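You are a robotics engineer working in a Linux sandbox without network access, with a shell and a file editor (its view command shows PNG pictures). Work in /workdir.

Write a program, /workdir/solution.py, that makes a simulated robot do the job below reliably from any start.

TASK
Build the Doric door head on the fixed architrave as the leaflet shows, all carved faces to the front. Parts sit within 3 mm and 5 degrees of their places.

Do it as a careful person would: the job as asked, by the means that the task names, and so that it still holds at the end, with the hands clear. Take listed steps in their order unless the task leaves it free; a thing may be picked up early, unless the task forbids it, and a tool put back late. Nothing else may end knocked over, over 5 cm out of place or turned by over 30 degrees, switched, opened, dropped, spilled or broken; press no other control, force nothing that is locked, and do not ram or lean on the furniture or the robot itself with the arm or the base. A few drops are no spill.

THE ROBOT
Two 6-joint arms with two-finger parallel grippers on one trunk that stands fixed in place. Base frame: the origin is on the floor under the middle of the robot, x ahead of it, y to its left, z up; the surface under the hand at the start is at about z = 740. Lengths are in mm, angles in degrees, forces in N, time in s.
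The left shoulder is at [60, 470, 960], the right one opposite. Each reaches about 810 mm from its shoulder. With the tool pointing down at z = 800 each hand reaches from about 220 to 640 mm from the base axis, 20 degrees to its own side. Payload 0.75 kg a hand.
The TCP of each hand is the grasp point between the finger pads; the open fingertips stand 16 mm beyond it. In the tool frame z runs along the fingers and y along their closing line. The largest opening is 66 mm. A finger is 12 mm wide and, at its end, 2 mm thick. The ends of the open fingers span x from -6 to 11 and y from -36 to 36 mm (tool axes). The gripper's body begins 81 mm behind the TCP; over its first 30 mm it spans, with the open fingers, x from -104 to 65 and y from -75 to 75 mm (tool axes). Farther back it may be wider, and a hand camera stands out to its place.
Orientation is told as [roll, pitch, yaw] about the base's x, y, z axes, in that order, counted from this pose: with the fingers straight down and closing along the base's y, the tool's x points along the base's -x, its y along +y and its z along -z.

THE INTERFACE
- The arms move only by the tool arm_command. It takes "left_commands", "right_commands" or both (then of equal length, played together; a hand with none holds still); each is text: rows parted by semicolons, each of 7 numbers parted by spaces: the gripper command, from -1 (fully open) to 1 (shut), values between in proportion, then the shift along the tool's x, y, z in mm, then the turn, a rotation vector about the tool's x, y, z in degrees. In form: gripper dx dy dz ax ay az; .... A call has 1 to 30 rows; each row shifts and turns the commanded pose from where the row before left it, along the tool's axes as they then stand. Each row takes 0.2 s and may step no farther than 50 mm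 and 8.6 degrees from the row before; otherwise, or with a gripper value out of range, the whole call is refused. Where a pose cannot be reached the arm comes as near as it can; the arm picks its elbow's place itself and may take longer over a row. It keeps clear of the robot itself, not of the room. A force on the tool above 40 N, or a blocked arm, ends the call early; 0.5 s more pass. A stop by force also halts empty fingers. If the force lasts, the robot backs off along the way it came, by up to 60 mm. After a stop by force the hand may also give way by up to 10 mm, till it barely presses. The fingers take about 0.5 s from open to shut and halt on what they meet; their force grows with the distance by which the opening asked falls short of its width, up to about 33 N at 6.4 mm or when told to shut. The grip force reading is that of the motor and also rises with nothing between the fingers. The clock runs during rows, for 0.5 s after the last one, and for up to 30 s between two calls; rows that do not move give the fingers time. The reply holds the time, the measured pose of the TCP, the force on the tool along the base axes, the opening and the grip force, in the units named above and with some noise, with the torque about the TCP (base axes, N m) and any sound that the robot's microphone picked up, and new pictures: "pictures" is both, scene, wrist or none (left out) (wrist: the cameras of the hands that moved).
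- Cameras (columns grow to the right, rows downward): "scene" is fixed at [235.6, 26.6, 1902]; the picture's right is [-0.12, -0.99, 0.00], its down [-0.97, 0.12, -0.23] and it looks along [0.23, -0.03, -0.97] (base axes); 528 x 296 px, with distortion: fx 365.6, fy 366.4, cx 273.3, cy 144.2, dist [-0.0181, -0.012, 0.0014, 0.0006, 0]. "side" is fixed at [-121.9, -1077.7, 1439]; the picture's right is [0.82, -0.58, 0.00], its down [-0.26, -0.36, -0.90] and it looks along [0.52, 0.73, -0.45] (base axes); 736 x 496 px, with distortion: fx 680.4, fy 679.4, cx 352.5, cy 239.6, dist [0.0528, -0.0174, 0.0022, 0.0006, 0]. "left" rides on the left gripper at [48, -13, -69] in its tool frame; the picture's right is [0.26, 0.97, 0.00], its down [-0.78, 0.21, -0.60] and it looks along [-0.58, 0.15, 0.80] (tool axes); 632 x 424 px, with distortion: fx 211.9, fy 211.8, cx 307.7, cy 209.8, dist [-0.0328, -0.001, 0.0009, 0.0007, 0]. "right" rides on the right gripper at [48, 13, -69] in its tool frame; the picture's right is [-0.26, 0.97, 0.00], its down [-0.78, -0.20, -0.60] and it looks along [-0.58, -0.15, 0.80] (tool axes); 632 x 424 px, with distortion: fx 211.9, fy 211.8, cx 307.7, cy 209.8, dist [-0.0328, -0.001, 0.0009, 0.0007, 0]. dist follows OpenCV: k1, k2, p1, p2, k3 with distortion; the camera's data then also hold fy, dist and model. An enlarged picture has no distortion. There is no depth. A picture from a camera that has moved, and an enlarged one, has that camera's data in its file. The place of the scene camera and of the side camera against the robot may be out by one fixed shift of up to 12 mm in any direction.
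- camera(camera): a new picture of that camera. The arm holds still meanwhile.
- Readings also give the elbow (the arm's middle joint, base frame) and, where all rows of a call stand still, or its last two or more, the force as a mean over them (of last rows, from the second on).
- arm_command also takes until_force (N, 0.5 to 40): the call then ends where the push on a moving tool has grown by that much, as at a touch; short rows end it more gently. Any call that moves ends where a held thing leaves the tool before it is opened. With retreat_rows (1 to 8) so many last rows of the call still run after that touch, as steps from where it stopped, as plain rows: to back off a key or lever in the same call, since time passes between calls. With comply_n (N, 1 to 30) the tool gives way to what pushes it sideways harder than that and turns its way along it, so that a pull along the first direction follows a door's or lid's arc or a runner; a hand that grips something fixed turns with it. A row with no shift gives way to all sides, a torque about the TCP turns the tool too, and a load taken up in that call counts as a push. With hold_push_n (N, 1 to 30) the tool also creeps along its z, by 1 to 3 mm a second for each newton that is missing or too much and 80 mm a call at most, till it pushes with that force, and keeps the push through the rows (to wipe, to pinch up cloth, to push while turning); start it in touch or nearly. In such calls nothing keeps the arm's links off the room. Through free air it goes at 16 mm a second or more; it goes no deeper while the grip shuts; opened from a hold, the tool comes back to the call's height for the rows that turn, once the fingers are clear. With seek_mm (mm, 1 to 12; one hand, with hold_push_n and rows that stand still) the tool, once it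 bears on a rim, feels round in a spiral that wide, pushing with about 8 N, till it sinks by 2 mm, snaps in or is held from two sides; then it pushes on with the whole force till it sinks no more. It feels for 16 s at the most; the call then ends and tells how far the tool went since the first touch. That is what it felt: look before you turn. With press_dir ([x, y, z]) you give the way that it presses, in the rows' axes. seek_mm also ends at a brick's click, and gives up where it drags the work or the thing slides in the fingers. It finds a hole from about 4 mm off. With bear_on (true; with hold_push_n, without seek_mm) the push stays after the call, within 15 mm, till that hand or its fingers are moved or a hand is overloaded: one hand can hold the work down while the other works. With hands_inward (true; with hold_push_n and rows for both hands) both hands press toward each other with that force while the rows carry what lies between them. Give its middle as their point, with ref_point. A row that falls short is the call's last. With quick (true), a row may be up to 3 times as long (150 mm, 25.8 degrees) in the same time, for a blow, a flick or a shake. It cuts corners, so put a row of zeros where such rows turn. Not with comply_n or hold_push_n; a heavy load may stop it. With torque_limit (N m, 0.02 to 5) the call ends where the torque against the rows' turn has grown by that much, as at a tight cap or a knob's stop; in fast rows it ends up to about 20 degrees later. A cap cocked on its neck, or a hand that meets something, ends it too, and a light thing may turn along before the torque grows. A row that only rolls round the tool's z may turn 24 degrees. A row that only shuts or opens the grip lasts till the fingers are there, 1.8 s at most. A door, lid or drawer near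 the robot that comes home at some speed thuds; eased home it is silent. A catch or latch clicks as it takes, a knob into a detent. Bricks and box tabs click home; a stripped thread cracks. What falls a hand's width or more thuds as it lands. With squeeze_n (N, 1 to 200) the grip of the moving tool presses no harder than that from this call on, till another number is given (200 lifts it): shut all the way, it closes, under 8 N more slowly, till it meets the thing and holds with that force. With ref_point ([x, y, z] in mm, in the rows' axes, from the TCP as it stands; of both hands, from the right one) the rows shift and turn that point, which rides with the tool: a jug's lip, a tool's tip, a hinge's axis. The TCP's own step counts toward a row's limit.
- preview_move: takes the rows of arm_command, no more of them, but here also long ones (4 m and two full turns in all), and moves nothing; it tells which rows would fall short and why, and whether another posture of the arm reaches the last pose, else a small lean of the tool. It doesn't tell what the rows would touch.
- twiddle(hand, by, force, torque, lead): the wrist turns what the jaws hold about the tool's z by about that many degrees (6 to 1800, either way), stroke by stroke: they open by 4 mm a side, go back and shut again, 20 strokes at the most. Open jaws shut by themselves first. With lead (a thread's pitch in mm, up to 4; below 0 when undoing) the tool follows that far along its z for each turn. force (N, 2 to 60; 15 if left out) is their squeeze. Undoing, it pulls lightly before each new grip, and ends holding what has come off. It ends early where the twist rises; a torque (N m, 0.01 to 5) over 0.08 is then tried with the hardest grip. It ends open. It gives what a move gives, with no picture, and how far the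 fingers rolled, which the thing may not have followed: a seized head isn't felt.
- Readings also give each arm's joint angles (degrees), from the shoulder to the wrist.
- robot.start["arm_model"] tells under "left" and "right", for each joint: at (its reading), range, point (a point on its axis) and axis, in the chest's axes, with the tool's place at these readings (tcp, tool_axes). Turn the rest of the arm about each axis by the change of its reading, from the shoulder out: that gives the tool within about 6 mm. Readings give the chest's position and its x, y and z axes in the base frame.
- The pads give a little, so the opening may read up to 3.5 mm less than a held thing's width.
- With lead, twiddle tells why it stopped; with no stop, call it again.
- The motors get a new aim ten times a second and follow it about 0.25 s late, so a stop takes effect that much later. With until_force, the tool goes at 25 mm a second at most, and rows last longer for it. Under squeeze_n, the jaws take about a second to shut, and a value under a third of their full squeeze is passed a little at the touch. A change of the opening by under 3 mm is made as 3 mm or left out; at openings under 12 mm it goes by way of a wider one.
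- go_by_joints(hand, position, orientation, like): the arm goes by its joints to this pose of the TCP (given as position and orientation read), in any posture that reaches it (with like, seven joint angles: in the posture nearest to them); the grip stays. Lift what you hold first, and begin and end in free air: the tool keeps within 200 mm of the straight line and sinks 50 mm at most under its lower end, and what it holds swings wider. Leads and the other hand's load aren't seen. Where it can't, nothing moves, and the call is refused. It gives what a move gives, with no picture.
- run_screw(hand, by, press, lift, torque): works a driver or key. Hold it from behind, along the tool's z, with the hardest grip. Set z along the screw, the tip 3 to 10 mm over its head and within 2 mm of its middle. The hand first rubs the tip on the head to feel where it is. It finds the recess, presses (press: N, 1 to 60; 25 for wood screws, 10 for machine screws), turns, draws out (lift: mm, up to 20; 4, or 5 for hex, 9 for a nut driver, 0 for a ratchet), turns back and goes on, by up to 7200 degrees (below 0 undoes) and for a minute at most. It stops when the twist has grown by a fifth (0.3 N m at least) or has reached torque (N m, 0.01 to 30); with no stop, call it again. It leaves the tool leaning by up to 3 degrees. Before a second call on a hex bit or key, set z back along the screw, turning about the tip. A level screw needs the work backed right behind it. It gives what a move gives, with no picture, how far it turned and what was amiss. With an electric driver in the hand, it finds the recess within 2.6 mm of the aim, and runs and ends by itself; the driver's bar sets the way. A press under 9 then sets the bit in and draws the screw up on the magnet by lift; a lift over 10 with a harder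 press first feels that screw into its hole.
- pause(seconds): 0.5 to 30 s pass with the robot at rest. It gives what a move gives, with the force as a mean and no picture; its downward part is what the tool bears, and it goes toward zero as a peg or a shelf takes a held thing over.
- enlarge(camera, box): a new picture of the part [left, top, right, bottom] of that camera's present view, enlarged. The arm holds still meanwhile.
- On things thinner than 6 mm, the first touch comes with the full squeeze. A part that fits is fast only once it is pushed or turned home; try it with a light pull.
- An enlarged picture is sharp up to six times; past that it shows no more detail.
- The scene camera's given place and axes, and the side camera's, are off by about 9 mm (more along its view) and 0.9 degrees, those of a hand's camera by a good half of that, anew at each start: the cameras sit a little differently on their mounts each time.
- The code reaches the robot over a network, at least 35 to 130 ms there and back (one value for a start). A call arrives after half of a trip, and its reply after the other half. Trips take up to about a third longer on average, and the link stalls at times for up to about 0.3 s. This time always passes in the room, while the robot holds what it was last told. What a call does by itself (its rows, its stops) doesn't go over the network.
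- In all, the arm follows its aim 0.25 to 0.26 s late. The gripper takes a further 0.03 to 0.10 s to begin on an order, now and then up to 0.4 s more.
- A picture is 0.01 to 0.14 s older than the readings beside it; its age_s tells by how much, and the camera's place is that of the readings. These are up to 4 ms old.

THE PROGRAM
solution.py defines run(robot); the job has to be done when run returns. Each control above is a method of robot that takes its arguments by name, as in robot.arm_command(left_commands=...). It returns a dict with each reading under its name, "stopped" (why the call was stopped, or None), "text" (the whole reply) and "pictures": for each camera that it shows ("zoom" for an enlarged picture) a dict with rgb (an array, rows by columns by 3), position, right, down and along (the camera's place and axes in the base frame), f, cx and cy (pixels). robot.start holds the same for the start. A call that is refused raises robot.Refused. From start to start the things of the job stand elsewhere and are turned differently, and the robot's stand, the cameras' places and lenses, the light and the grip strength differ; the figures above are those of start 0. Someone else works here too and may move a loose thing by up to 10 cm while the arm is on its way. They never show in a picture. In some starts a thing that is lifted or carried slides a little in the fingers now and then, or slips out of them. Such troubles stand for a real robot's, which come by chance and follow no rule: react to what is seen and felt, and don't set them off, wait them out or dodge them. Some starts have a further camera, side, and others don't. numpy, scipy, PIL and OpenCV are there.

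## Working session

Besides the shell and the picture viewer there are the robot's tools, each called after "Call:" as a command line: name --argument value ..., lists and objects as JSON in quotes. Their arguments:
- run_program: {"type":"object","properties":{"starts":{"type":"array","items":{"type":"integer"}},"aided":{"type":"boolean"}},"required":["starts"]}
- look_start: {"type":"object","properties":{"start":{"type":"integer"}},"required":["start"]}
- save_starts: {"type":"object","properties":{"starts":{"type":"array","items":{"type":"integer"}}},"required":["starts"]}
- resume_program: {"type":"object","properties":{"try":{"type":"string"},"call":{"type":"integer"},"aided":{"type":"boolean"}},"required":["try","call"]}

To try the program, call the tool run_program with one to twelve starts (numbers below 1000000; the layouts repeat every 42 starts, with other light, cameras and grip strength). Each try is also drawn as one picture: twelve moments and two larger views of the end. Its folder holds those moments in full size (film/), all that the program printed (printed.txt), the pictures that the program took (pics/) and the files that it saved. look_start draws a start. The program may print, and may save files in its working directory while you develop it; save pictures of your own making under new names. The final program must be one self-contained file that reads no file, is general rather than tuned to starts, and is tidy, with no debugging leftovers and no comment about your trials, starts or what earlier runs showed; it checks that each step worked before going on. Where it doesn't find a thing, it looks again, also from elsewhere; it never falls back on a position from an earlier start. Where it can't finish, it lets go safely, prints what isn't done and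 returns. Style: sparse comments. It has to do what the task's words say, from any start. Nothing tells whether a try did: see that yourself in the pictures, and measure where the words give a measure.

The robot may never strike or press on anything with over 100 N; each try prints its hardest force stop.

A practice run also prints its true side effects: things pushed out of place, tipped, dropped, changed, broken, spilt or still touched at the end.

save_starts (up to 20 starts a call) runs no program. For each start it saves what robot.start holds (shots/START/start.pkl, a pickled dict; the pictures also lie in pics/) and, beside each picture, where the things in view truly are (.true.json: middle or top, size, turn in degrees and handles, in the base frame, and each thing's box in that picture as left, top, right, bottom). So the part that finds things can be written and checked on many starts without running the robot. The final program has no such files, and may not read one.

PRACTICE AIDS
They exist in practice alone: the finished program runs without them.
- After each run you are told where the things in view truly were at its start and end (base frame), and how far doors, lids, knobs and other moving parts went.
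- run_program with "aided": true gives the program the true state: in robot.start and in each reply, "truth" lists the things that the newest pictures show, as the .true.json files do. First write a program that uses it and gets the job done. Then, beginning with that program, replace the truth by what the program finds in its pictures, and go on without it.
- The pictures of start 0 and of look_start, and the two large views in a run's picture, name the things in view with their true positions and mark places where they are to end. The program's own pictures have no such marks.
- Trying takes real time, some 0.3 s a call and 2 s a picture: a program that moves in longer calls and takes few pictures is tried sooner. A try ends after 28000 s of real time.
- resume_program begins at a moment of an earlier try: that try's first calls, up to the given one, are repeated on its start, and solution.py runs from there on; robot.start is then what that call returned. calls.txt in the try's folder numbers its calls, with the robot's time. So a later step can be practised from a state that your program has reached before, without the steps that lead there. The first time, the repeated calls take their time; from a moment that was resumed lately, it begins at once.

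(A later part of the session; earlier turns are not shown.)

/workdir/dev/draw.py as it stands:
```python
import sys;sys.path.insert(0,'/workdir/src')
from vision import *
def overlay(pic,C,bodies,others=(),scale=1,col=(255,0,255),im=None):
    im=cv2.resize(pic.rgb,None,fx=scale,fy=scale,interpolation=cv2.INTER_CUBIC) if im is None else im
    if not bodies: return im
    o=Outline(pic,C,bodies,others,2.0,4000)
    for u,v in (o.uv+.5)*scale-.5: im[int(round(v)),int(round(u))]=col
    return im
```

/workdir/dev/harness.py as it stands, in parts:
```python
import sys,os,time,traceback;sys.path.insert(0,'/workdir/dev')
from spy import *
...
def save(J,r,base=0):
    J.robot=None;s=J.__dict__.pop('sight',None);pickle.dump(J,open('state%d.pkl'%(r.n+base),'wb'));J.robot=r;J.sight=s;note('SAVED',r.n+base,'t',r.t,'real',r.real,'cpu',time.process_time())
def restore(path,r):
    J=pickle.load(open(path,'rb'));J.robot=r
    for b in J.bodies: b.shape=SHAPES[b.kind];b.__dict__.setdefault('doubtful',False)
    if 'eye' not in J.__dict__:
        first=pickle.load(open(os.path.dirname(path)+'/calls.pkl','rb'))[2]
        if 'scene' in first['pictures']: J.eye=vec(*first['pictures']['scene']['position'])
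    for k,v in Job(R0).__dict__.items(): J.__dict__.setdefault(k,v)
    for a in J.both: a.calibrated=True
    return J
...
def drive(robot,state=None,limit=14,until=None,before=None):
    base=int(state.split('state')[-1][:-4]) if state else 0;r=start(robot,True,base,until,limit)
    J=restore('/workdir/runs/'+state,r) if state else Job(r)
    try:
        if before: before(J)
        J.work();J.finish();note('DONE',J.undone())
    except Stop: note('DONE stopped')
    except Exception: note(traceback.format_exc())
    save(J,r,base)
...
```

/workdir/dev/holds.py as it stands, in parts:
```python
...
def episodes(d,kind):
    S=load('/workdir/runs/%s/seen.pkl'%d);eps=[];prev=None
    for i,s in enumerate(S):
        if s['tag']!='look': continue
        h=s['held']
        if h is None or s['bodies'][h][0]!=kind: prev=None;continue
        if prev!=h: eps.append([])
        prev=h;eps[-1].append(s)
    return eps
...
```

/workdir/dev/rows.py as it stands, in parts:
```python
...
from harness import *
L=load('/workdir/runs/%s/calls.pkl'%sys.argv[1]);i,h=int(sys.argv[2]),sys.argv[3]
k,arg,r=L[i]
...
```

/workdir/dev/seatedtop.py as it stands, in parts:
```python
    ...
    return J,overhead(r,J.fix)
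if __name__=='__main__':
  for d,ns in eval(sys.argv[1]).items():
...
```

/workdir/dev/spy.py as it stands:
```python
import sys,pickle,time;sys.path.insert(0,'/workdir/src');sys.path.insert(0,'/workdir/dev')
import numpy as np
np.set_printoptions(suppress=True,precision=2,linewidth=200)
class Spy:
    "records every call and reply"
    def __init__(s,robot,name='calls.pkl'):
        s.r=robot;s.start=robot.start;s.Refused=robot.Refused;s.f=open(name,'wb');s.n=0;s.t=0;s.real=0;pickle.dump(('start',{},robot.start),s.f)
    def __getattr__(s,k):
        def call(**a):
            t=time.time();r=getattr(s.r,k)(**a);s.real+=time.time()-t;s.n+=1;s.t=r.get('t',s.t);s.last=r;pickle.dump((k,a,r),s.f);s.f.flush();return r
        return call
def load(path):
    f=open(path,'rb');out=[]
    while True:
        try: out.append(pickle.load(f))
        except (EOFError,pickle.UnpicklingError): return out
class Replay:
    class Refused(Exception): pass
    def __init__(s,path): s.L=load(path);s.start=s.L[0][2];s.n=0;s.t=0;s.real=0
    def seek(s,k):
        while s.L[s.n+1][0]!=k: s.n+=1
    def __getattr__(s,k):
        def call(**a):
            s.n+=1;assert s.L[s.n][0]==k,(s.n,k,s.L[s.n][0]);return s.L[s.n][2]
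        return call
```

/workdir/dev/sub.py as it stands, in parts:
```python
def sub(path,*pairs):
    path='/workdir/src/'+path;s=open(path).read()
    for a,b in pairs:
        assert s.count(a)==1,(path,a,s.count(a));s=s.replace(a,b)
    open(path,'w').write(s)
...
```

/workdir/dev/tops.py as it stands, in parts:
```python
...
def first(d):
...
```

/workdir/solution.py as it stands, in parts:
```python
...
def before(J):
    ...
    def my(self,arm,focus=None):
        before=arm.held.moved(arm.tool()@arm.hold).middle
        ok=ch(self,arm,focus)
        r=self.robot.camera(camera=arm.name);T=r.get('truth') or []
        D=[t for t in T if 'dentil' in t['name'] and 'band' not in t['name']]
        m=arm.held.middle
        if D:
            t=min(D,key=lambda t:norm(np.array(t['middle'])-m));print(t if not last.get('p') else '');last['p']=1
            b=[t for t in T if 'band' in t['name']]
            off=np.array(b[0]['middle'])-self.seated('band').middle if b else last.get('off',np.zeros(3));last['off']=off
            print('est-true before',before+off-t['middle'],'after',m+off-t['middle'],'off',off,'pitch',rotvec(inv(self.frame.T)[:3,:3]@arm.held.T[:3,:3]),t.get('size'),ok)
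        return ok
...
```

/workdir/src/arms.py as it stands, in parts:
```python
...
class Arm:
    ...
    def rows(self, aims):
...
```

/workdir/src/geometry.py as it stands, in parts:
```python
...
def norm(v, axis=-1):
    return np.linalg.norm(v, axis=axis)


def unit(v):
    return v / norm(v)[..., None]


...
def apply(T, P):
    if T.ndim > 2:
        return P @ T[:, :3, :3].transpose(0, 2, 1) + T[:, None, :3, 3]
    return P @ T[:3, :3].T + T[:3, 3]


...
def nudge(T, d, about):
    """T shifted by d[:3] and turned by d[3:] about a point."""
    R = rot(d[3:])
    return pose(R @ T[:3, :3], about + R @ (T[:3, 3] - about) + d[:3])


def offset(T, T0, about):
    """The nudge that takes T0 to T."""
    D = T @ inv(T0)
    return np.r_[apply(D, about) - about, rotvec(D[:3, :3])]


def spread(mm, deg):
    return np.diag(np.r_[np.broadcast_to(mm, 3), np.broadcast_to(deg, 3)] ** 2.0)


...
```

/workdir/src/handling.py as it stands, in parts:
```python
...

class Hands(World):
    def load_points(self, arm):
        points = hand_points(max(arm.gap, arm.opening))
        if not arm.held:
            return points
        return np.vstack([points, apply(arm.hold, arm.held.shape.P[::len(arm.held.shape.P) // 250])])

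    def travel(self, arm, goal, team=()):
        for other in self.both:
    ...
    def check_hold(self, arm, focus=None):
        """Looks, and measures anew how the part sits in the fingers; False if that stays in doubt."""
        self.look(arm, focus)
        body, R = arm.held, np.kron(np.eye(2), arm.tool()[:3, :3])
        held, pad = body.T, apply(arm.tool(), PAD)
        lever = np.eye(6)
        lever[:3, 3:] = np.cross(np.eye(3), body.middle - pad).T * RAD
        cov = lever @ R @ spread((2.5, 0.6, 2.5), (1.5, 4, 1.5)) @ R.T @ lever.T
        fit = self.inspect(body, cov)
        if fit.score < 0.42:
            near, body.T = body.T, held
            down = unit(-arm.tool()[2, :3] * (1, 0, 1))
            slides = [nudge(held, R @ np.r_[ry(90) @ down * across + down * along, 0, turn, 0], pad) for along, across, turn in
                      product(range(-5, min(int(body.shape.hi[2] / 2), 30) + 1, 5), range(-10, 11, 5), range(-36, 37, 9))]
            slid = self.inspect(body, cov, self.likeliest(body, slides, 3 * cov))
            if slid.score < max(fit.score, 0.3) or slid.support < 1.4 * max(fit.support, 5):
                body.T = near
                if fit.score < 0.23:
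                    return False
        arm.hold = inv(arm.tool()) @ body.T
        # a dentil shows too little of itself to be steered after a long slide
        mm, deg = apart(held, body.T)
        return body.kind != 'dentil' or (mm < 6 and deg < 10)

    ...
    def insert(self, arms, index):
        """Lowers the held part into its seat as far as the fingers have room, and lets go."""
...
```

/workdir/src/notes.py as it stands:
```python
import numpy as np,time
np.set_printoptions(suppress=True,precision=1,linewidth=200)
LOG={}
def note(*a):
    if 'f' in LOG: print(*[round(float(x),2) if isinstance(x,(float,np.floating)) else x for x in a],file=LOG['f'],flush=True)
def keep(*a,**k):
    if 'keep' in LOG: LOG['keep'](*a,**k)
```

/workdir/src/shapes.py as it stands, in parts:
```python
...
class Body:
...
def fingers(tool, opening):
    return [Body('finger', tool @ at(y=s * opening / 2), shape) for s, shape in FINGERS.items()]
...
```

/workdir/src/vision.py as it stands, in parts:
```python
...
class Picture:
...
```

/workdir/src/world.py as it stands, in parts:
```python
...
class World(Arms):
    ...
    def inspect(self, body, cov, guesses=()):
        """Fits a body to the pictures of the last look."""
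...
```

Call:
resume_program --try "032_start23" --call 579 --aided true

```text
start 23: the program ran to its end; ended at 919 s after 0 calls; force stops 0; side effects: none; picture: runs/037_start23/film.png
truly, at the start (base frame, mm): grooved triglyph middle [379.0, -302.0, 779.0], turned -100.0 degrees; grooved triglyph middle [441.0, -434.0, 779.0], turned -94.0 degrees; grooved triglyph middle [532.0, -285.0, 779.0], turned -69.0 degrees; grooved triglyph middle [561.0, -455.0, 779.0], turned -91.0 degrees; rosette panel middle [632.0, -272.0, 773.0], turned -109.0 degrees; rosette panel middle [626.0, -415.0, 773.0], turned -111.0 degrees; rosette panel middle [702.0, -372.0, 773.0], turned -82.0 degrees; slotted dentil band middle [693.0, 228.0, 762.0], turned -8.0 degrees; dovetailed dentil middle [353.0, 88.0, 751.0], turned -89.0 degrees; dovetailed dentil middle [394.0, 25.0, 751.0], turned -89.0 degrees; dovetailed dentil middle [497.0, 110.0, 751.0], turned -107.0 degrees; dovetailed dentil middle [493.0, 0.0, 751.0], turned -102.0 degrees; dovetailed dentil middle [401.0, -23.0, 751.0], turned -74.0 degrees; dovetailed dentil middle [496.0, -82.0, 751.0], turned -65.0 degrees; dovetailed dentil middle [352.0, -91.0, 751.0], turned -99.0 degrees; dovetailed dentil middle [462.0, -171.0, 751.0], turned -104.0 degrees
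truly, at the end (base frame, mm): grooved triglyph middle [570.0, -77.0, 837.0], turned -90.0 degrees; grooved triglyph middle [570.0, 37.0, 837.0], turned -90.0 degrees; grooved triglyph middle [570.0, 151.0, 837.0], turned -90.0 degrees; grooved triglyph middle [570.0, -191.0, 837.0], turned -90.0 degrees; rosette panel middle [570.0, -134.0, 831.0], turned -90.0 degrees; rosette panel middle [570.0, -20.0, 831.0], turned -90.0 degrees; rosette panel middle [570.0, 94.0, 831.0], turned -90.0 degrees; slotted dentil band middle [569.0, -20.0, 886.0], turned -90.0 degrees; dovetailed dentil middle [544.0, 155.0, 888.0], turned -90.0 degrees; dovetailed dentil middle [544.0, 105.0, 888.0], turned -90.0 degrees; dovetailed dentil middle [497.0, 110.0, 751.0], turned -107.0 degrees; dovetailed dentil middle [544.0, 5.0, 888.0], turned -90.0 degrees; dovetailed dentil middle [544.0, -195.0, 888.0], turned -90.0 degrees; dovetailed dentil middle [496.0, -82.0, 751.0], turned -65.0 degrees; dovetailed dentil middle [378.0, -142.0, 751.0], turned -98.0 degrees; dovetailed dentil middle [544.0, -45.0, 888.0], turned -90.0 degrees
```

```bash
cd /workdir; cat runs/037_start23/log.txt | tail -8; python - <<'E'
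import json,glob
f=glob.glob('/workdir/shots/0/pics/*scene*.true.json')[0];d=json.load(open(f));print(str(d)[:500])
E
```

```text
    if before: before(J)
               ~~~~~~^^^
  File "solution.py", line 5, in before
    cam=J.robot.robot.camera if hasattr(J.robot,'robot') else None
        ^^^^^^^^^^^^^^^^^^^^
AttributeError: 'function' object has no attribute 'camera'

SAVED 579 t 0 real 0 cpu 1.69
{'time_s': 0.0, 'things': [{'name': 'grooved triglyph', 'centre': [380.0, -336.0, 779.0], 'size': [52.0, 40.0, 78.0], 'yaw': -71.0, 'tilt': 0, 'foot_top_z': [740.0, 818.0], 'box': [372, 157, 395, 173]}, {'name': 'grooved triglyph', 'centre': [420.0, -445.0, 779.0], 'size': [52.0, 40.0, 78.0], 'yaw': -90.0, 'tilt': 0, 'foot_top_z': [740.0, 818.0], 'box': [400, 143, 426, 161]}, {'name': 'grooved triglyph', 'centre': [492.0, -330.0, 779.0], 'size': [52.0, 40.0, 78.0], 'yaw': -100.0, 'tilt': 0, 'foo
```

```bash
cd /workdir; sed -i "/cam=J.robot.robot/d; s/t\['middle'\]/t['centre']/g; s/b\[0\]\['middle'\]/b[0]['centre']/" solution.py; sed -i "s/t.get('size'),ok/t.get('tilt'),t.get('foot_top_z'),ok/" solution.py; cat solution.py | tail -14
```

```text
    def my(self,arm,focus=None):
        before=arm.held.moved(arm.tool()@arm.hold).middle
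        ok=ch(self,arm,focus)
        r=self.robot.camera(camera=arm.name);T=r.get('truth') or []
        D=[t for t in T if 'dentil' in t['name'] and 'band' not in t['name']]
        m=arm.held.middle
        if D:
            t=min(D,key=lambda t:norm(np.array(t['centre'])-m));print(t if not last.get('p') else '');last['p']=1
            b=[t for t in T if 'band' in t['name']]
            off=np.array(b[0]['centre'])-self.seated('band').middle if b else last.get('off',np.zeros(3));last['off']=off
            print('est-true before',before+off-t['centre'],'after',m+off-t['centre'],'off',off,'pitch',rotvec(inv(self.frame.T)[:3,:3]@arm.held.T[:3,:3]),t.get('tilt'),t.get('foot_top_z'),ok)
        return ok
    cls.check_hold=my
def run(robot): drive(robot,'032_start23/state579.pkl',limit=1,until=lambda J:J.undone()['dentil']<3,before=before)
```

Call:
resume_program --try "032_start23" --call 579 --aided true

```text
start 23: the program ran to its end; ended at 955 s after 35 calls; force stops 0; side effects: none; picture: runs/038_start23/film.png
truly, at the start (base frame, mm): grooved triglyph middle [379.0, -302.0, 779.0], turned -100.0 degrees; grooved triglyph middle [441.0, -434.0, 779.0], turned -94.0 degrees; grooved triglyph middle [532.0, -285.0, 779.0], turned -69.0 degrees; grooved triglyph middle [561.0, -455.0, 779.0], turned -91.0 degrees; rosette panel middle [632.0, -272.0, 773.0], turned -109.0 degrees; rosette panel middle [626.0, -415.0, 773.0], turned -111.0 degrees; rosette panel middle [702.0, -372.0, 773.0], turned -82.0 degrees; slotted dentil band middle [693.0, 228.0, 762.0], turned -8.0 degrees; dovetailed dentil middle [353.0, 88.0, 751.0], turned -89.0 degrees; dovetailed dentil middle [394.0, 25.0, 751.0], turned -89.0 degrees;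 dovetailed dentil middle [497.0, 110.0, 751.0], turned -107.0 degrees; dovetailed dentil middle [493.0, 0.0, 751.0], turned -102.0 degrees; dovetailed dentil middle [401.0, -23.0, 751.0], turned -74.0 degrees; dovetailed dentil middle [496.0, -82.0, 751.0], turned -65.0 degrees; dovetailed dentil middle [352.0, -91.0, 751.0], turned -99.0 degrees; dovetailed dentil middle [462.0, -171.0, 751.0], turned -104.0 degrees
truly, at the end (base frame, mm): grooved triglyph middle [570.0, -77.0, 837.0], turned -90.0 degrees; grooved triglyph middle [570.0, 37.0, 837.0], turned -90.0 degrees; grooved triglyph middle [570.0, 151.0, 837.0], turned -90.0 degrees; grooved triglyph middle [570.0, -191.0, 837.0], turned -90.0 degrees; rosette panel middle [570.0, -134.0, 831.0], turned -90.0 degrees; rosette panel middle [570.0, -20.0, 831.0], turned -90.0 degrees; rosette panel middle [570.0, 94.0, 831.0], turned -90.0 degrees; slotted dentil band middle [569.0, -20.0, 886.0], turned -90.0 degrees; dovetailed dentil middle [544.0, 155.0, 888.0], turned -90.0 degrees; dovetailed dentil middle [544.0, 105.0, 888.0], turned -90.0 degrees; dovetailed dentil middle [497.0, 110.0, 751.0], turned -107.0 degrees; dovetailed dentil middle [543.0, 5.0, 888.0], turned -90.0 degrees; dovetailed dentil middle [543.0, -195.0, 888.0], turned -90.0 degrees; dovetailed dentil middle [496.0, -82.0, 751.0], turned -65.0 degrees; dovetailed dentil middle [543.0, -145.0, 888.0], turned -90.0 degrees; dovetailed dentil middle [544.0, -45.0, 888.0], turned -90.0 degrees
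{'name': 'dovetailed dentil', 'centre': [377.0, -141.0, 782.0], 'size': [28.0, 28.0, 23.0], 'yaw': -98.0, 'tilt': 0, 'foot_top_z': [770.0, 793.0]}
est-true before [-0.3  0.1 -1.5] after [ 0.6 -0.4 -1.8] off [-8.1 11.4 -0.5] pitch [ 0.1  0.1 -8.6] 0 [770.0, 793.0] True

est-true before [ 1.1  0.2 -1.8] after [ 1.  -0.1 -1.2] off [-8.4 11.4 -0.6] pitch [ 0.1 -0.1  0.3] 0 [918.0, 941.0] True

est-true before [ 0.3 -0.5 -1.5] after [ 0.4 -0.6 -1.2] off [-8.4 11.3 -0.6] pitch [ 0.5 -0.1 -0.2] 1 [906.0, 929.0] True

est-true before [ 0.9 -0.5 -1.4] after [ 0.9 -0.4 -1.1] off [-8.4 11.3 -0.6] pitch [1.6 0.2 0.1] 2 [896.0, 920.0] True

est-true before [ 0.4  0.  -1.4] after [-0.8  0.4  0.5] off [-8.2 11.9 -0.5] pitch [1.6 0.6 1.1] 0 [877.0, 900.0] True
```

```bash
cd /workdir; cat > dev/holdtest.py <<'E'
import sys,glob;sys.path.insert(0,'/workdir/dev')
from harness import *
np.set_printoptions(precision=1)
class W(Hands):
    def __init__(s): pass
    def look(s,arm,focus=None,skip=None): return True
    def surroundings(s,body): return [b for b in s.bodies if b is not body]+fingers(s.arm.T,s.arm.gap)
class A:
    def tool(s): return s.T
def moves(run,kind):
    L=load('/workdir/runs/%s/calls.pkl'%run);S=load('/workdir/runs/%s/seen.pkl'%run);cur=[]
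    for d in S:
        if d['tag']!='look': continue
        if d['held'] is not None and d['bodies'][d['held']][0]==kind:
            d['pics']=[next(iter(L[i][2]['pictures'].values())) for i in range(d['n']-d['k']+1,d['n']+1)];cur.append(d)
        elif cur: yield cur;cur=[]
def replay(seq):
    w=W();arm=w.arm=A();out=[]
    for d in seq:
        w.bodies=[]
        for k,T,s in d['bodies']: b=Body(k,T);b.seat=s;b.facing=99;w.bodies.append(b)
        arm.T,arm.gap,arm.held=d['tool'],d['gap'],w.bodies[d['held']]
        if not out: arm.taken=arm.hold=first=inv(arm.T)@arm.held.T
        arm.held.T=arm.T@arm.hold;w.sight=[Picture(p) for p in d['pics']],d['C']
        ok=w.check_hold(arm)
        e=offset(arm.held.T,arm.T@first,apply(arm.T@first,vec(0,4,0)));R=(arm.T@first)[:3,:3]
        fit=Fit(w.sight[0],d['C'],None,[arm.held],{},w.surroundings(arm.held),(0.8,))
        out.append('%s%.2f(%.1f %.1f %.0f)'%('' if ok else '!',fit.score,*(R.T@e[:3])[1:],(R.T@e[3:])[0]))
    return out
if __name__=='__main__':
    for pat in sys.argv[1:]:
        for run in sorted(os.path.basename(p) for p in glob.glob('/workdir/runs/'+pat)):
            for seq in moves(run,'dentil'): print(run[:3]+run[9:],seq[0]['n'],*replay(seq[:5]),flush=True)
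E
(python dev/holdtest.py '032_start2[2-4]' > v/h0a.txt &  python dev/holdtest.py '032_start2[5-7]' > v/h0b.txt; wait); cat v/h0a.txt v/h0b.txt | cut -c1-140
```

```text
03222 54 0.42(0.5 -0.6 -0) 0.43(0.4 -0.7 0)
03222 482 0.44(0.6 -0.1 0) 0.53(0.4 0.1 -0) 0.53(0.4 0.2 -0) 0.54(0.5 0.2 -0) 0.47(-0.7 1.8 1)
03222 516 0.41(0.6 -0.3 -0) 0.48(0.4 -0.1 -0) 0.48(0.4 -0.1 -0) 0.46(0.4 -0.1 -0) 0.44(-0.3 0.9 1)
03222 544 0.40(1.0 1.2 0) 0.42(0.7 1.4 -0) 0.41(0.7 1.5 -0) 0.38(0.7 1.5 -0) 0.40(0.2 2.2 1)
03222 569 0.50(0.2 -0.1 -0) 0.57(-0.6 -3.0 -4) 0.58(-0.6 -3.0 -4) 0.56(-0.6 -3.0 -4) 0.44(-1.9 -0.8 -2)
03222 595 0.41(0.8 -0.4 -0) 0.39(-0.1 0.1 -0) 0.36(-0.3 0.1 -0) 0.35(-0.3 0.1 -0) 0.40(-0.4 0.3 0)
03222 625 0.42(0.9 0.3 -0) 0.46(1.4 0.3 -0) 0.42(1.1 0.4 -0) 0.43(1.1 0.4 -0) 0.51(1.0 0.7 0)
03222 654 0.60(-0.8 0.6 -1) 0.47(0.9 0.1 -1) 0.59(0.8 0.1 -1) 0.59(0.7 0.2 -1) 0.56(0.6 0.9 1)
03222 684 0.43(0.7 -0.2 -0) 0.44(0.6 0.0 -0) 0.46(0.6 0.0 -0) 0.46(0.6 0.0 -0) 0.41(0.5 0.3 0)
03223 399 0.44(0.5 -0.0 -0) 0.54(0.3 0.4 -0) 0.53(0.3 0.5 -0) 0.54(0.3 0.5 -0) 0.55(0.3 0.5 -0)
03223 428 0.34(0.9 -0.3 0) 0.44(1.0 -0.5 -0) 0.42(1.0 -0.5 -0) 0.46(1.1 -0.6 -0) 0.43(0.1 1.0 1)
03223 456 0.44(0.8 -0.9 -0) 0.52(0.7 -0.7 -0) 0.55(0.7 -0.7 -0) 0.53(0.7 -0.7 -0) 0.51(-0.4 0.9 1)
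03223 509 0.64(-1.5 2.0 3) 0.49(-3.1 3.2 5) 0.46(-2.6 1.9 2) 0.62(0.9 0.3 0) 0.57(0.7 0.3 0)
03223 560 0.39(0.1 0.0 -0) 0.38(0.4 0.2 0) 0.35(0.1 0.3 0) 0.36(0.1 0.3 0) 0.39(0.1 0.4 0)
03223 586 0.40(-1.5 1.7 1) 0.28(-2.4 3.7 6) !0.34(0.5 -7.5 -19) 0.40(2.3 -7.5 -17) 0.50(2.2 -8.9 -20)
03224 429 0.49(0.8 0.2 -0) 0.57(0.8 0.4 -0) 0.50(0.8 0.4 -0) 0.50(0.7 0.5 -0) 0.51(-0.1 1.8 1)
03224 458 0.52(0.6 -0.0 -0) 0.43(0.6 0.3 -0) 0.43(0.5 0.3 -0) 0.46(0.5 0.2 -0) 0.48(0.0 0.9 0)
03224 485 0.46(0.3 -0.2 -0) 0.50(0.2 0.1 -0) 0.53(0.2 0.0 -0) 0.53(0.1 0.1 -0) 0.51(-0.9 1.8 1)
03224 519 0.52(0.1 0.0 -0) 0.51(0.1 0.0 -0) 0.51(0.1 -0.1 -0) 0.55(0.1 -0.2 -0) 0.44(-1.0 2.0 1)
03224 550 0.48(0.8 0.1 -0) 0.33(-1.2 0.5 -3) 0.39(0.4 0.2 -0) 0.31(-1.5 0.7 -3) 0.42(0.6 0.3 0)
03224 579 0.44(0.2 -0.4 -0) 0.43(0.3 -0.1 -0) 0.42(0.3 -0.1 -0) 0.43(0.1 -0.1 -0) 0.46(-0.0 0.4 0)
03224 607 0.44(0.8 -0.1 -1) 0.45(0.5 0.3 -1) 0.39(0.4 0.4 -1) 0.40(0.3 0.4 -1) 0.51(0.3 0.7 0)
03224 635 0.47(-2.5 3.7 3) 0.45(-3.4 4.4 4) 0.31(-3.0 4.3 4) !0.61(-0.6 -3.5 -14)
03224 672 0.58(-1.8 1.8 -1) 0.45(-0.4 1.3 -1) 0.52(-0.6 1.4 -1) 0.55(-0.7 1.8 0) 0.57(-0.6 2.2 1)
03225 54 0.46(0.7 0.3 -0) 0.55(0.5 0.2 -0)
03225 386 0.48(0.3 0.4 0) 0.54(-0.4 -2.2 -4) 0.47(-0.5 -2.0 -3) 0.48(-0.4 -2.2 -4) 0.49(-0.9 -1.3 -3)
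03225 413 0.51(0.7 0.3 0) 0.53(0.4 0.5 -0) 0.51(0.4 0.5 -0) 0.54(0.4 0.5 -0) 0.49(0.3 0.6 0)
03225 441 0.48(1.1 0.3 -1) 0.50(1.1 0.3 -1) 0.48(1.1 0.4 -1) 0.51(1.2 0.3 -1) 0.46(1.0 0.5 -1)
03225 471 0.42(0.2 0.3 0) 0.48(0.1 0.5 -0) 0.49(0.1 0.5 0) 0.46(0.1 0.5 0) 0.47(-0.5 1.4 1)
03225 501 0.43(0.6 0.2 0) 0.49(0.4 0.4 -0) 0.34(-0.8 0.6 -3) 0.39(-0.8 0.6 -3) 0.33(-0.9 0.8 -3)
03225 530 0.40(0.8 1.0 -1) 0.44(0.2 1.4 -0) 0.40(0.1 1.5 -0) 0.43(0.0 1.6 -0) 0.43(-0.1 1.9 0)
03225 561 0.53(-0.0 -0.0 -0) 0.42(-0.0 0.2 -0) 0.39(-0.3 0.3 0) 0.41(-0.3 0.3 -0) 0.44(-0.3 0.6 1)
03225 592 0.54(-1.8 2.7 1) 0.60(-2.9 2.0 -2) 0.52(-0.4 1.9 -0) 0.52(-0.5 1.9 -0) 0.52(-1.0 3.5 4)
03226 411 0.41(0.9 0.4 0) 0.46(0.9 0.5 -0) 0.43(0.8 0.6 -0) 0.49(0.8 0.5 -0) 0.44(-0.0 1.9 1)
03226 443 0.32(1.8 2.8 1) 0.39(2.2 2.1 0) 0.36(2.3 2.0 0) 0.38(2.2 2.1 0) 0.40(1.4 3.3 1)
03226 471 0.41(0.4 0.0 0) 0.42(0.4 0.2 -0) 0.43(0.3 0.2 -0) 0.48(0.4 0.1 -0) 0.43(-0.6 1.8 1)
03226 502 0.37(0.3 -0.1 1) 0.46(0.1 -0.5 -0) 0.47(0.0 -0.5 -0) 0.51(0.1 -0.7 -0) 0.40(-0.6 0.3 0)
03226 532 0.42(0.4 -0.2 0) 0.37(0.4 -0.0 0) 0.35(0.2 0.0 -0) 0.38(0.1 0.1 -0) 0.39(0.1 0.5 1)
03226 563 0.40(0.6 -0.2 -1) 0.39(0.5 0.1 -0) 0.32(0.3 0.1 -0) 0.32(0.1 0.3 -0) 0.33(-2.2 0.8 -3)
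03226 589 0.41(0.5 1.0 -1) 0.55(1.1 1.1 0) 0.47(0.7 1.1 0) 0.49(0.6 1.0 -0) 0.64(0.8 -0.6 -4)
03226 617 0.37(0.9 -1.1 0) 0.46(0.6 -0.8 -0) 0.46(0.5 -0.8 -0) 0.48(0.5 -0.8 -0) 0.35(-1.1 -0.1 -3)
03227 70 0.52(0.3 -0.0 0) 0.42(0.4 -0.1 0)
03227 462 0.55(1.0 0.3 -0) 0.58(0.9 0.6 -0) 0.57(0.9 0.6 -0) 0.62(0.9 0.6 -0) 0.56(0.2 1.8 1)
03227 492 0.54(0.9 0.5 -0) 0.60(0.9 0.6 -0) 0.60(0.9 0.6 -0) 0.59(0.7 0.6 -0) 0.56(0.2 1.6 1)
03227 525 0.39(0.4 -0.1 -0) 0.48(0.0 0.4 -0) 0.48(0.0 0.4 -0) 0.43(-0.0 0.6 0) 0.45(-0.5 1.2 1)
03227 552 0.47(1.1 -0.1 0) 0.47(0.9 0.2 0) 0.52(0.9 0.2 0) 0.55(0.9 0.2 0) 0.49(-0.3 2.2 1)
03227 583 0.44(0.7 0.0 -0) 0.49(0.5 0.4 -0) 0.51(0.5 0.4 -0) 0.55(0.5 0.4 -0) 0.53(-0.4 2.0 1)
03227 611 0.42(0.5 0.3 0) 0.49(0.0 0.6 -0) 0.42(-0.2 0.7 -0) 0.46(-0.3 0.7 -0) 0.43(-0.2 0.9 0)
03227 644 0.46(0.4 0.4 0) 0.48(0.5 0.2 -0) 0.48(0.3 0.3 -0) 0.49(0.3 0.3 -0) 0.48(0.2 0.8 0)
03227 672 0.53(-1.3 -1.1 -7) !0.52(0.1 -8.4 -34) !0.53(0.3 -2.1 -8) 0.44(0.2 0.2 -3) 0.41(0.2 -0.1 -3)
03227 724 0.61(-0.4 0.5 -1) 0.61(-0.7 0.6 -1) 0.61(-0.6 0.6 -1) 0.66(-0.4 0.7 -1) 0.65(-0.3 0.7 -1)
```

```bash
cd /workdir; cat dev/sub.py; cp -r src v/src_032; python - <<'E'
import sys;sys.path.insert(0,'/workdir/dev')
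from sub import *
sub('handling.py',
("""        cov = lever @ R @ spread((2.5, 0.6, 2.5), (1.5, 4, 1.5)) @ R.T @ lever.T
        fit = self.inspect(body, cov)
""","""        cov = lever @ R @ spread((2.5, 0.6, 2.5), (1.5, 4, 1.5)) @ R.T @ lever.T
        # the few edges of a dentil are easily mistaken for one another, so it is kept near to how it was taken
        if body.kind == 'dentil':
            held = body.T = arm.tool() @ arm.taken
        fit = self.inspect(body, cov / (VAR if body.kind == 'dentil' else 1))
"""),
("class Hands(World):","import os;VAR=float(os.environ.get('VAR',25))\nclass Hands(World):"))
E
cat > dev/holdsum.py <<'E'
import sys,re,numpy as np
for f in sys.argv[1:]:
    bad=[];sc=[];dev=[]
    for l in open(f):
        t=re.findall(r'(!?)(\d\.\d+)\((\S+) (\S+) (\S+)\)',l)[:4]
        v=np.array([[float(x) for x in a[1:]] for a in t]);sc+=list(v[:,0]);d=np.hypot(v[:,1]-0.4,v[:,2]-0.2);dev+=list(d)
        if d.max()>1.8 or any(a[0] for a in t): bad.append(l.rstrip()[:110])
    print(f,'score %.3f'%np.mean(sc),'dev',np.percentile(dev,[50,90,99]).round(1),len(sc));print('\n'.join(bad))
E
(VAR=25 python dev/holdtest.py '032_*' > v/h25.txt &  VAR=100 python dev/holdtest.py '032_*' > v/h100.txt; wait); cat v/h0a.txt v/h0b.txt > v/h0.txt; python dev/holdsum.py v/h0.txt | head -1; python dev/holdsum.py v/h25.txt v/h100.txt
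```

```text
def sub(path,*pairs):
    path='/workdir/src/'+path;s=open(path).read()
    for a,b in pairs:
        assert s.count(a)==1,(path,a,s.count(a));s=s.replace(a,b)
    open(path,'w').write(s)
def between(path,a,b,new):
    path='/workdir/src/'+path;s=open(path).read();i=s.index(a);j=s.index(b,i) if b else len(s)
    open(path,'w').write(s[:i]+new+s[j:])
v/h0.txt score 0.468 dev [0.5 2.6 7.7] 198
v/h25.txt score 0.446 dev [0.4 1.8 7.4] 198
03222 569 0.47(0.1 0.1 -0) 0.57(-0.6 -3.0 -4) 0.45(-0.9 -2.7 -4) 0.56(-0.6 -3.0 -4) 0.39(-2.0 -0.6 -2)
03222 654 0.56(-0.1 0.4 -1) !0.53(-6.5 -2.0 -7) 0.47(0.6 0.6 0) 0.49(0.6 0.2 -1) 0.50(0.5 0.9 1)
03223 586 0.36(-0.0 0.2 -0) 0.33(0.7 -0.1 0) 0.32(0.5 -0.1 -0) !0.53(5.4 -9.6 -18) !0.51(4.8 -9.3 -18)
03224 635 !0.53(-7.9 7.3 7) 0.53(0.1 1.7 0) 0.34(-1.2 2.0 -1) !0.62(-1.8 -4.4 -18)
03224 672 0.53(0.3 1.3 -0) !0.47(1.3 -6.1 -28) 0.47(-0.5 1.7 0) 0.50(-0.6 1.6 -1) 0.55(-0.5 1.6 -1)
03225 386 0.45(0.2 0.3 0) 0.53(-0.6 -2.0 -3) 0.46(-0.6 -1.8 -3) 0.49(-0.4 -2.2 -4) 0.49(-1.0 -1.2 -3)
03225 592 0.45(0.5 1.6 1) 0.56(-0.1 1.9 0) 0.51(-0.3 1.9 -0) 0.51(-0.3 1.8 -0) 0.64(-0.1 0.8 -3)
03226 443 0.33(1.9 2.7 2) 0.39(2.3 2.1 0) 0.37(2.3 2.0 0) 0.38(2.2 2.1 0) 0.37(1.5 3.2 1)
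03227 672 0.53(-1.3 -1.1 -7) 0.38(-1.3 -0.6 -2) 0.44(0.1 1.2 -0) 0.44(0.0 1.2 0) 0.43(-0.0 1.2 -0)
v/h100.txt score 0.437 dev [ 0.4  2.6 12.9] 198
03222 544 0.40(1.0 1.3 0) 0.42(0.7 1.4 -0) 0.41(0.6 1.5 -0) !0.34(4.3 -12.1 -25) 0.39(0.2 2.2 1)
03222 569 0.46(0.1 0.1 -0) 0.57(-0.6 -3.0 -4) 0.58(-0.6 -3.0 -4) 0.56(-0.6 -3.0 -4) 0.42(-2.0 -0.7 -2)
03222 625 0.43(0.9 0.3 -0) !0.52(3.5 -8.6 -20) 0.34(0.7 0.5 -0) 0.35(0.7 0.5 -0) 0.47(0.7 0.8 0)
03222 654 !0.66(-0.6 -3.1 -10) !0.53(-6.4 -1.9 -7) 0.48(0.4 0.6 0) 0.45(0.4 0.6 0) 0.62(0.4 0.3 -1)
03223 586 0.40(-1.5 1.7 1) !0.49(5.0 -9.0 -16) 0.30(0.3 0.0 -0) !0.53(5.4 -9.6 -18) !0.51(4.8 -9.3 -18)
03224 635 !0.53(-7.9 7.3 7) 0.55(0.1 1.7 0) 0.34(-1.2 2.0 -1) !0.62(-1.8 -4.4 -18)
03224 672 0.60(-1.7 1.6 -1) !0.48(-7.6 -3.1 -15) 0.51(-1.0 -0.3 -6) 0.54(-0.8 0.7 -3) 0.57(-0.6 2.2 1)
03225 386 0.46(0.2 0.2 0) 0.54(-0.4 -2.2 -4) 0.47(-0.4 -2.1 -3) 0.49(-0.4 -2.2 -4) 0.46(-0.9 -1.1 -2)
03225 592 !0.51(-7.6 9.6 15) !0.36(-10.7 12.5 21) !0.12(-0.0 0.0 0) !0.31(-8.7 10.1 15) 0.65(-0.3 0.8 -3)
03226 443 0.33(1.9 2.7 2) 0.39(2.3 2.1 0) 0.37(2.3 2.0 0) 0.38(2.2 2.1 0) 0.38(1.4 3.3 2)
03227 611 !0.85(-1.4 -9.8 -27) 0.47(0.2 0.6 0) 0.40(0.0 0.6 -0) 0.42(-0.0 0.7 -0) 0.40(0.0 0.7 -0)
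03227 672 0.53(-1.3 -1.1 -7) !0.50(-0.0 -8.4 -34) 0.43(0.1 1.2 0) 0.56(0.4 -1.5 -7) 0.54(0.3 -1.3 -6)
```

```bash
cd /workdir; cat > dev/holdsim.py <<'E'
import sys;sys.path.insert(0,'/workdir/dev')
from holdtest import *
rng=np.random.default_rng(1);rows=[]
for run in sys.argv[1:]:
    for seq in moves(run,'dentil'):
        w=W();arm=w.arm=A();first=inv(seq[0]['tool'])@seq[0]['bodies'][seq[0]['held']][1]
        for d in seq[:3]:
            w.bodies=[]
            for k,T,s in d['bodies']: b=Body(k,T);b.seat=s;w.bodies.append(b)
            arm.T,arm.gap,body=d['tool'],d['gap'],w.bodies[d['held']];w.sight=[Picture(p) for p in d['pics']],d['C']
            R=np.kron(np.eye(2),arm.T[:3,:3]);pad=apply(arm.T,PAD);down=unit(-arm.T[2,:3]*(1,0,1))
            for mm,deg in((0,0),(3,4),(7,10)):
                T=nudge(arm.T@first,-R@np.r_[down*mm,0,deg*rng.choice([-1,0,1]),0],pad);body.T=T
                lever=np.eye(6);lever[:3,3:]=np.cross(np.eye(3),body.middle-pad).T*RAD
                cov=lever@R@spread((2.5,0.6,2.5),(1.5,4,1.5))@R.T@lever.T
                for var in(1,9,25):
                    body.T=T;fit=w.inspect(body,cov/var);true=arm.T@first@at(0,0.5,0.2)
                    rows.append((mm,var,len(d['pics']),fit.score,norm(offset(fit.bodies[0].T,true,apply(true,vec(0,4,0)))[:3])))
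np.save('/workdir/v/hs_%s.npy'%sys.argv[1],rows)
E
(python dev/holdsim.py 032_start22 032_start23 032_start24 & python dev/holdsim.py 032_start25 032_start26 032_start27; wait); cat > dev/holdsim2.py <<'E'
import numpy as np
np.set_printoptions(precision=2,suppress=True)
r=np.vstack([np.load('/workdir/v/hs_032_start2%d.npy'%k) for k in(2,5)])
for mm in(0,3,7):
  for var in np.unique(r[:,1]):
    for n in(1,2):
        s=r[(r[:,0]==mm)&(r[:,1]==var)&(r[:,2]==n)];bad=s[:,4]>2
        print(mm,var,n,'bad %d/%d'%(bad.sum(),len(s)),'good scores',np.percentile(s[~bad,3],[2,10,50]) if (~bad).any() else '','bad scores',np.percentile(s[bad,3],[25,50,75,95]) if bad.any() else '')
E
python dev/holdsim2.py
```

```text
0 1.0 1 bad 8/55 good scores [0.36 0.4  0.44] bad scores [0.39 0.53 0.6  0.62]
0 1.0 2 bad 7/95 good scores [0.33 0.38 0.47] bad scores [0.38 0.47 0.56 0.58]
0 9.0 1 bad 1/55 good scores [0.33 0.35 0.42] bad scores [0.29 0.29 0.29 0.29]
0 9.0 2 bad 6/95 good scores [0.33 0.37 0.46] bad scores [0.3  0.38 0.45 0.53]
0 25.0 1 bad 1/55 good scores [0.3  0.34 0.4 ] bad scores [0.23 0.23 0.23 0.23]
0 25.0 2 bad 6/95 good scores [0.31 0.34 0.45] bad scores [0.31 0.41 0.46 0.51]
3 1.0 1 bad 12/55 good scores [0.35 0.38 0.45] bad scores [0.37 0.4  0.52 0.65]
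3 1.0 2 bad 27/95 good scores [0.33 0.36 0.45] bad scores [0.29 0.32 0.39 0.6 ]
3 9.0 1 bad 27/55 good scores [0.27 0.3  0.39] bad scores [0.28 0.34 0.39 0.48]
3 9.0 2 bad 40/95 good scores [0.31 0.33 0.43] bad scores [0.2  0.31 0.37 0.57]
3 25.0 1 bad 47/55 good scores [0.35 0.36 0.41] bad scores [0.21 0.29 0.34 0.41]
3 25.0 2 bad 70/95 good scores [0.24 0.29 0.35] bad scores [0.12 0.17 0.26 0.41]
7 1.0 1 bad 51/55 good scores [0.34 0.35 0.37] bad scores [0.09 0.14 0.2  0.33]
7 1.0 2 bad 95/95 good scores  bad scores [0.1  0.13 0.16 0.28]
7 9.0 1 bad 55/55 good scores  bad scores [0.07 0.1  0.14 0.27]
7 9.0 2 bad 95/95 good scores  bad scores [0.08 0.11 0.13 0.18]
7 25.0 1 bad 55/55 good scores  bad scores [0.06 0.08 0.13 0.23]
7 25.0 2 bad 95/95 good scores  bad scores [0.06 0.09 0.12 0.15]
```

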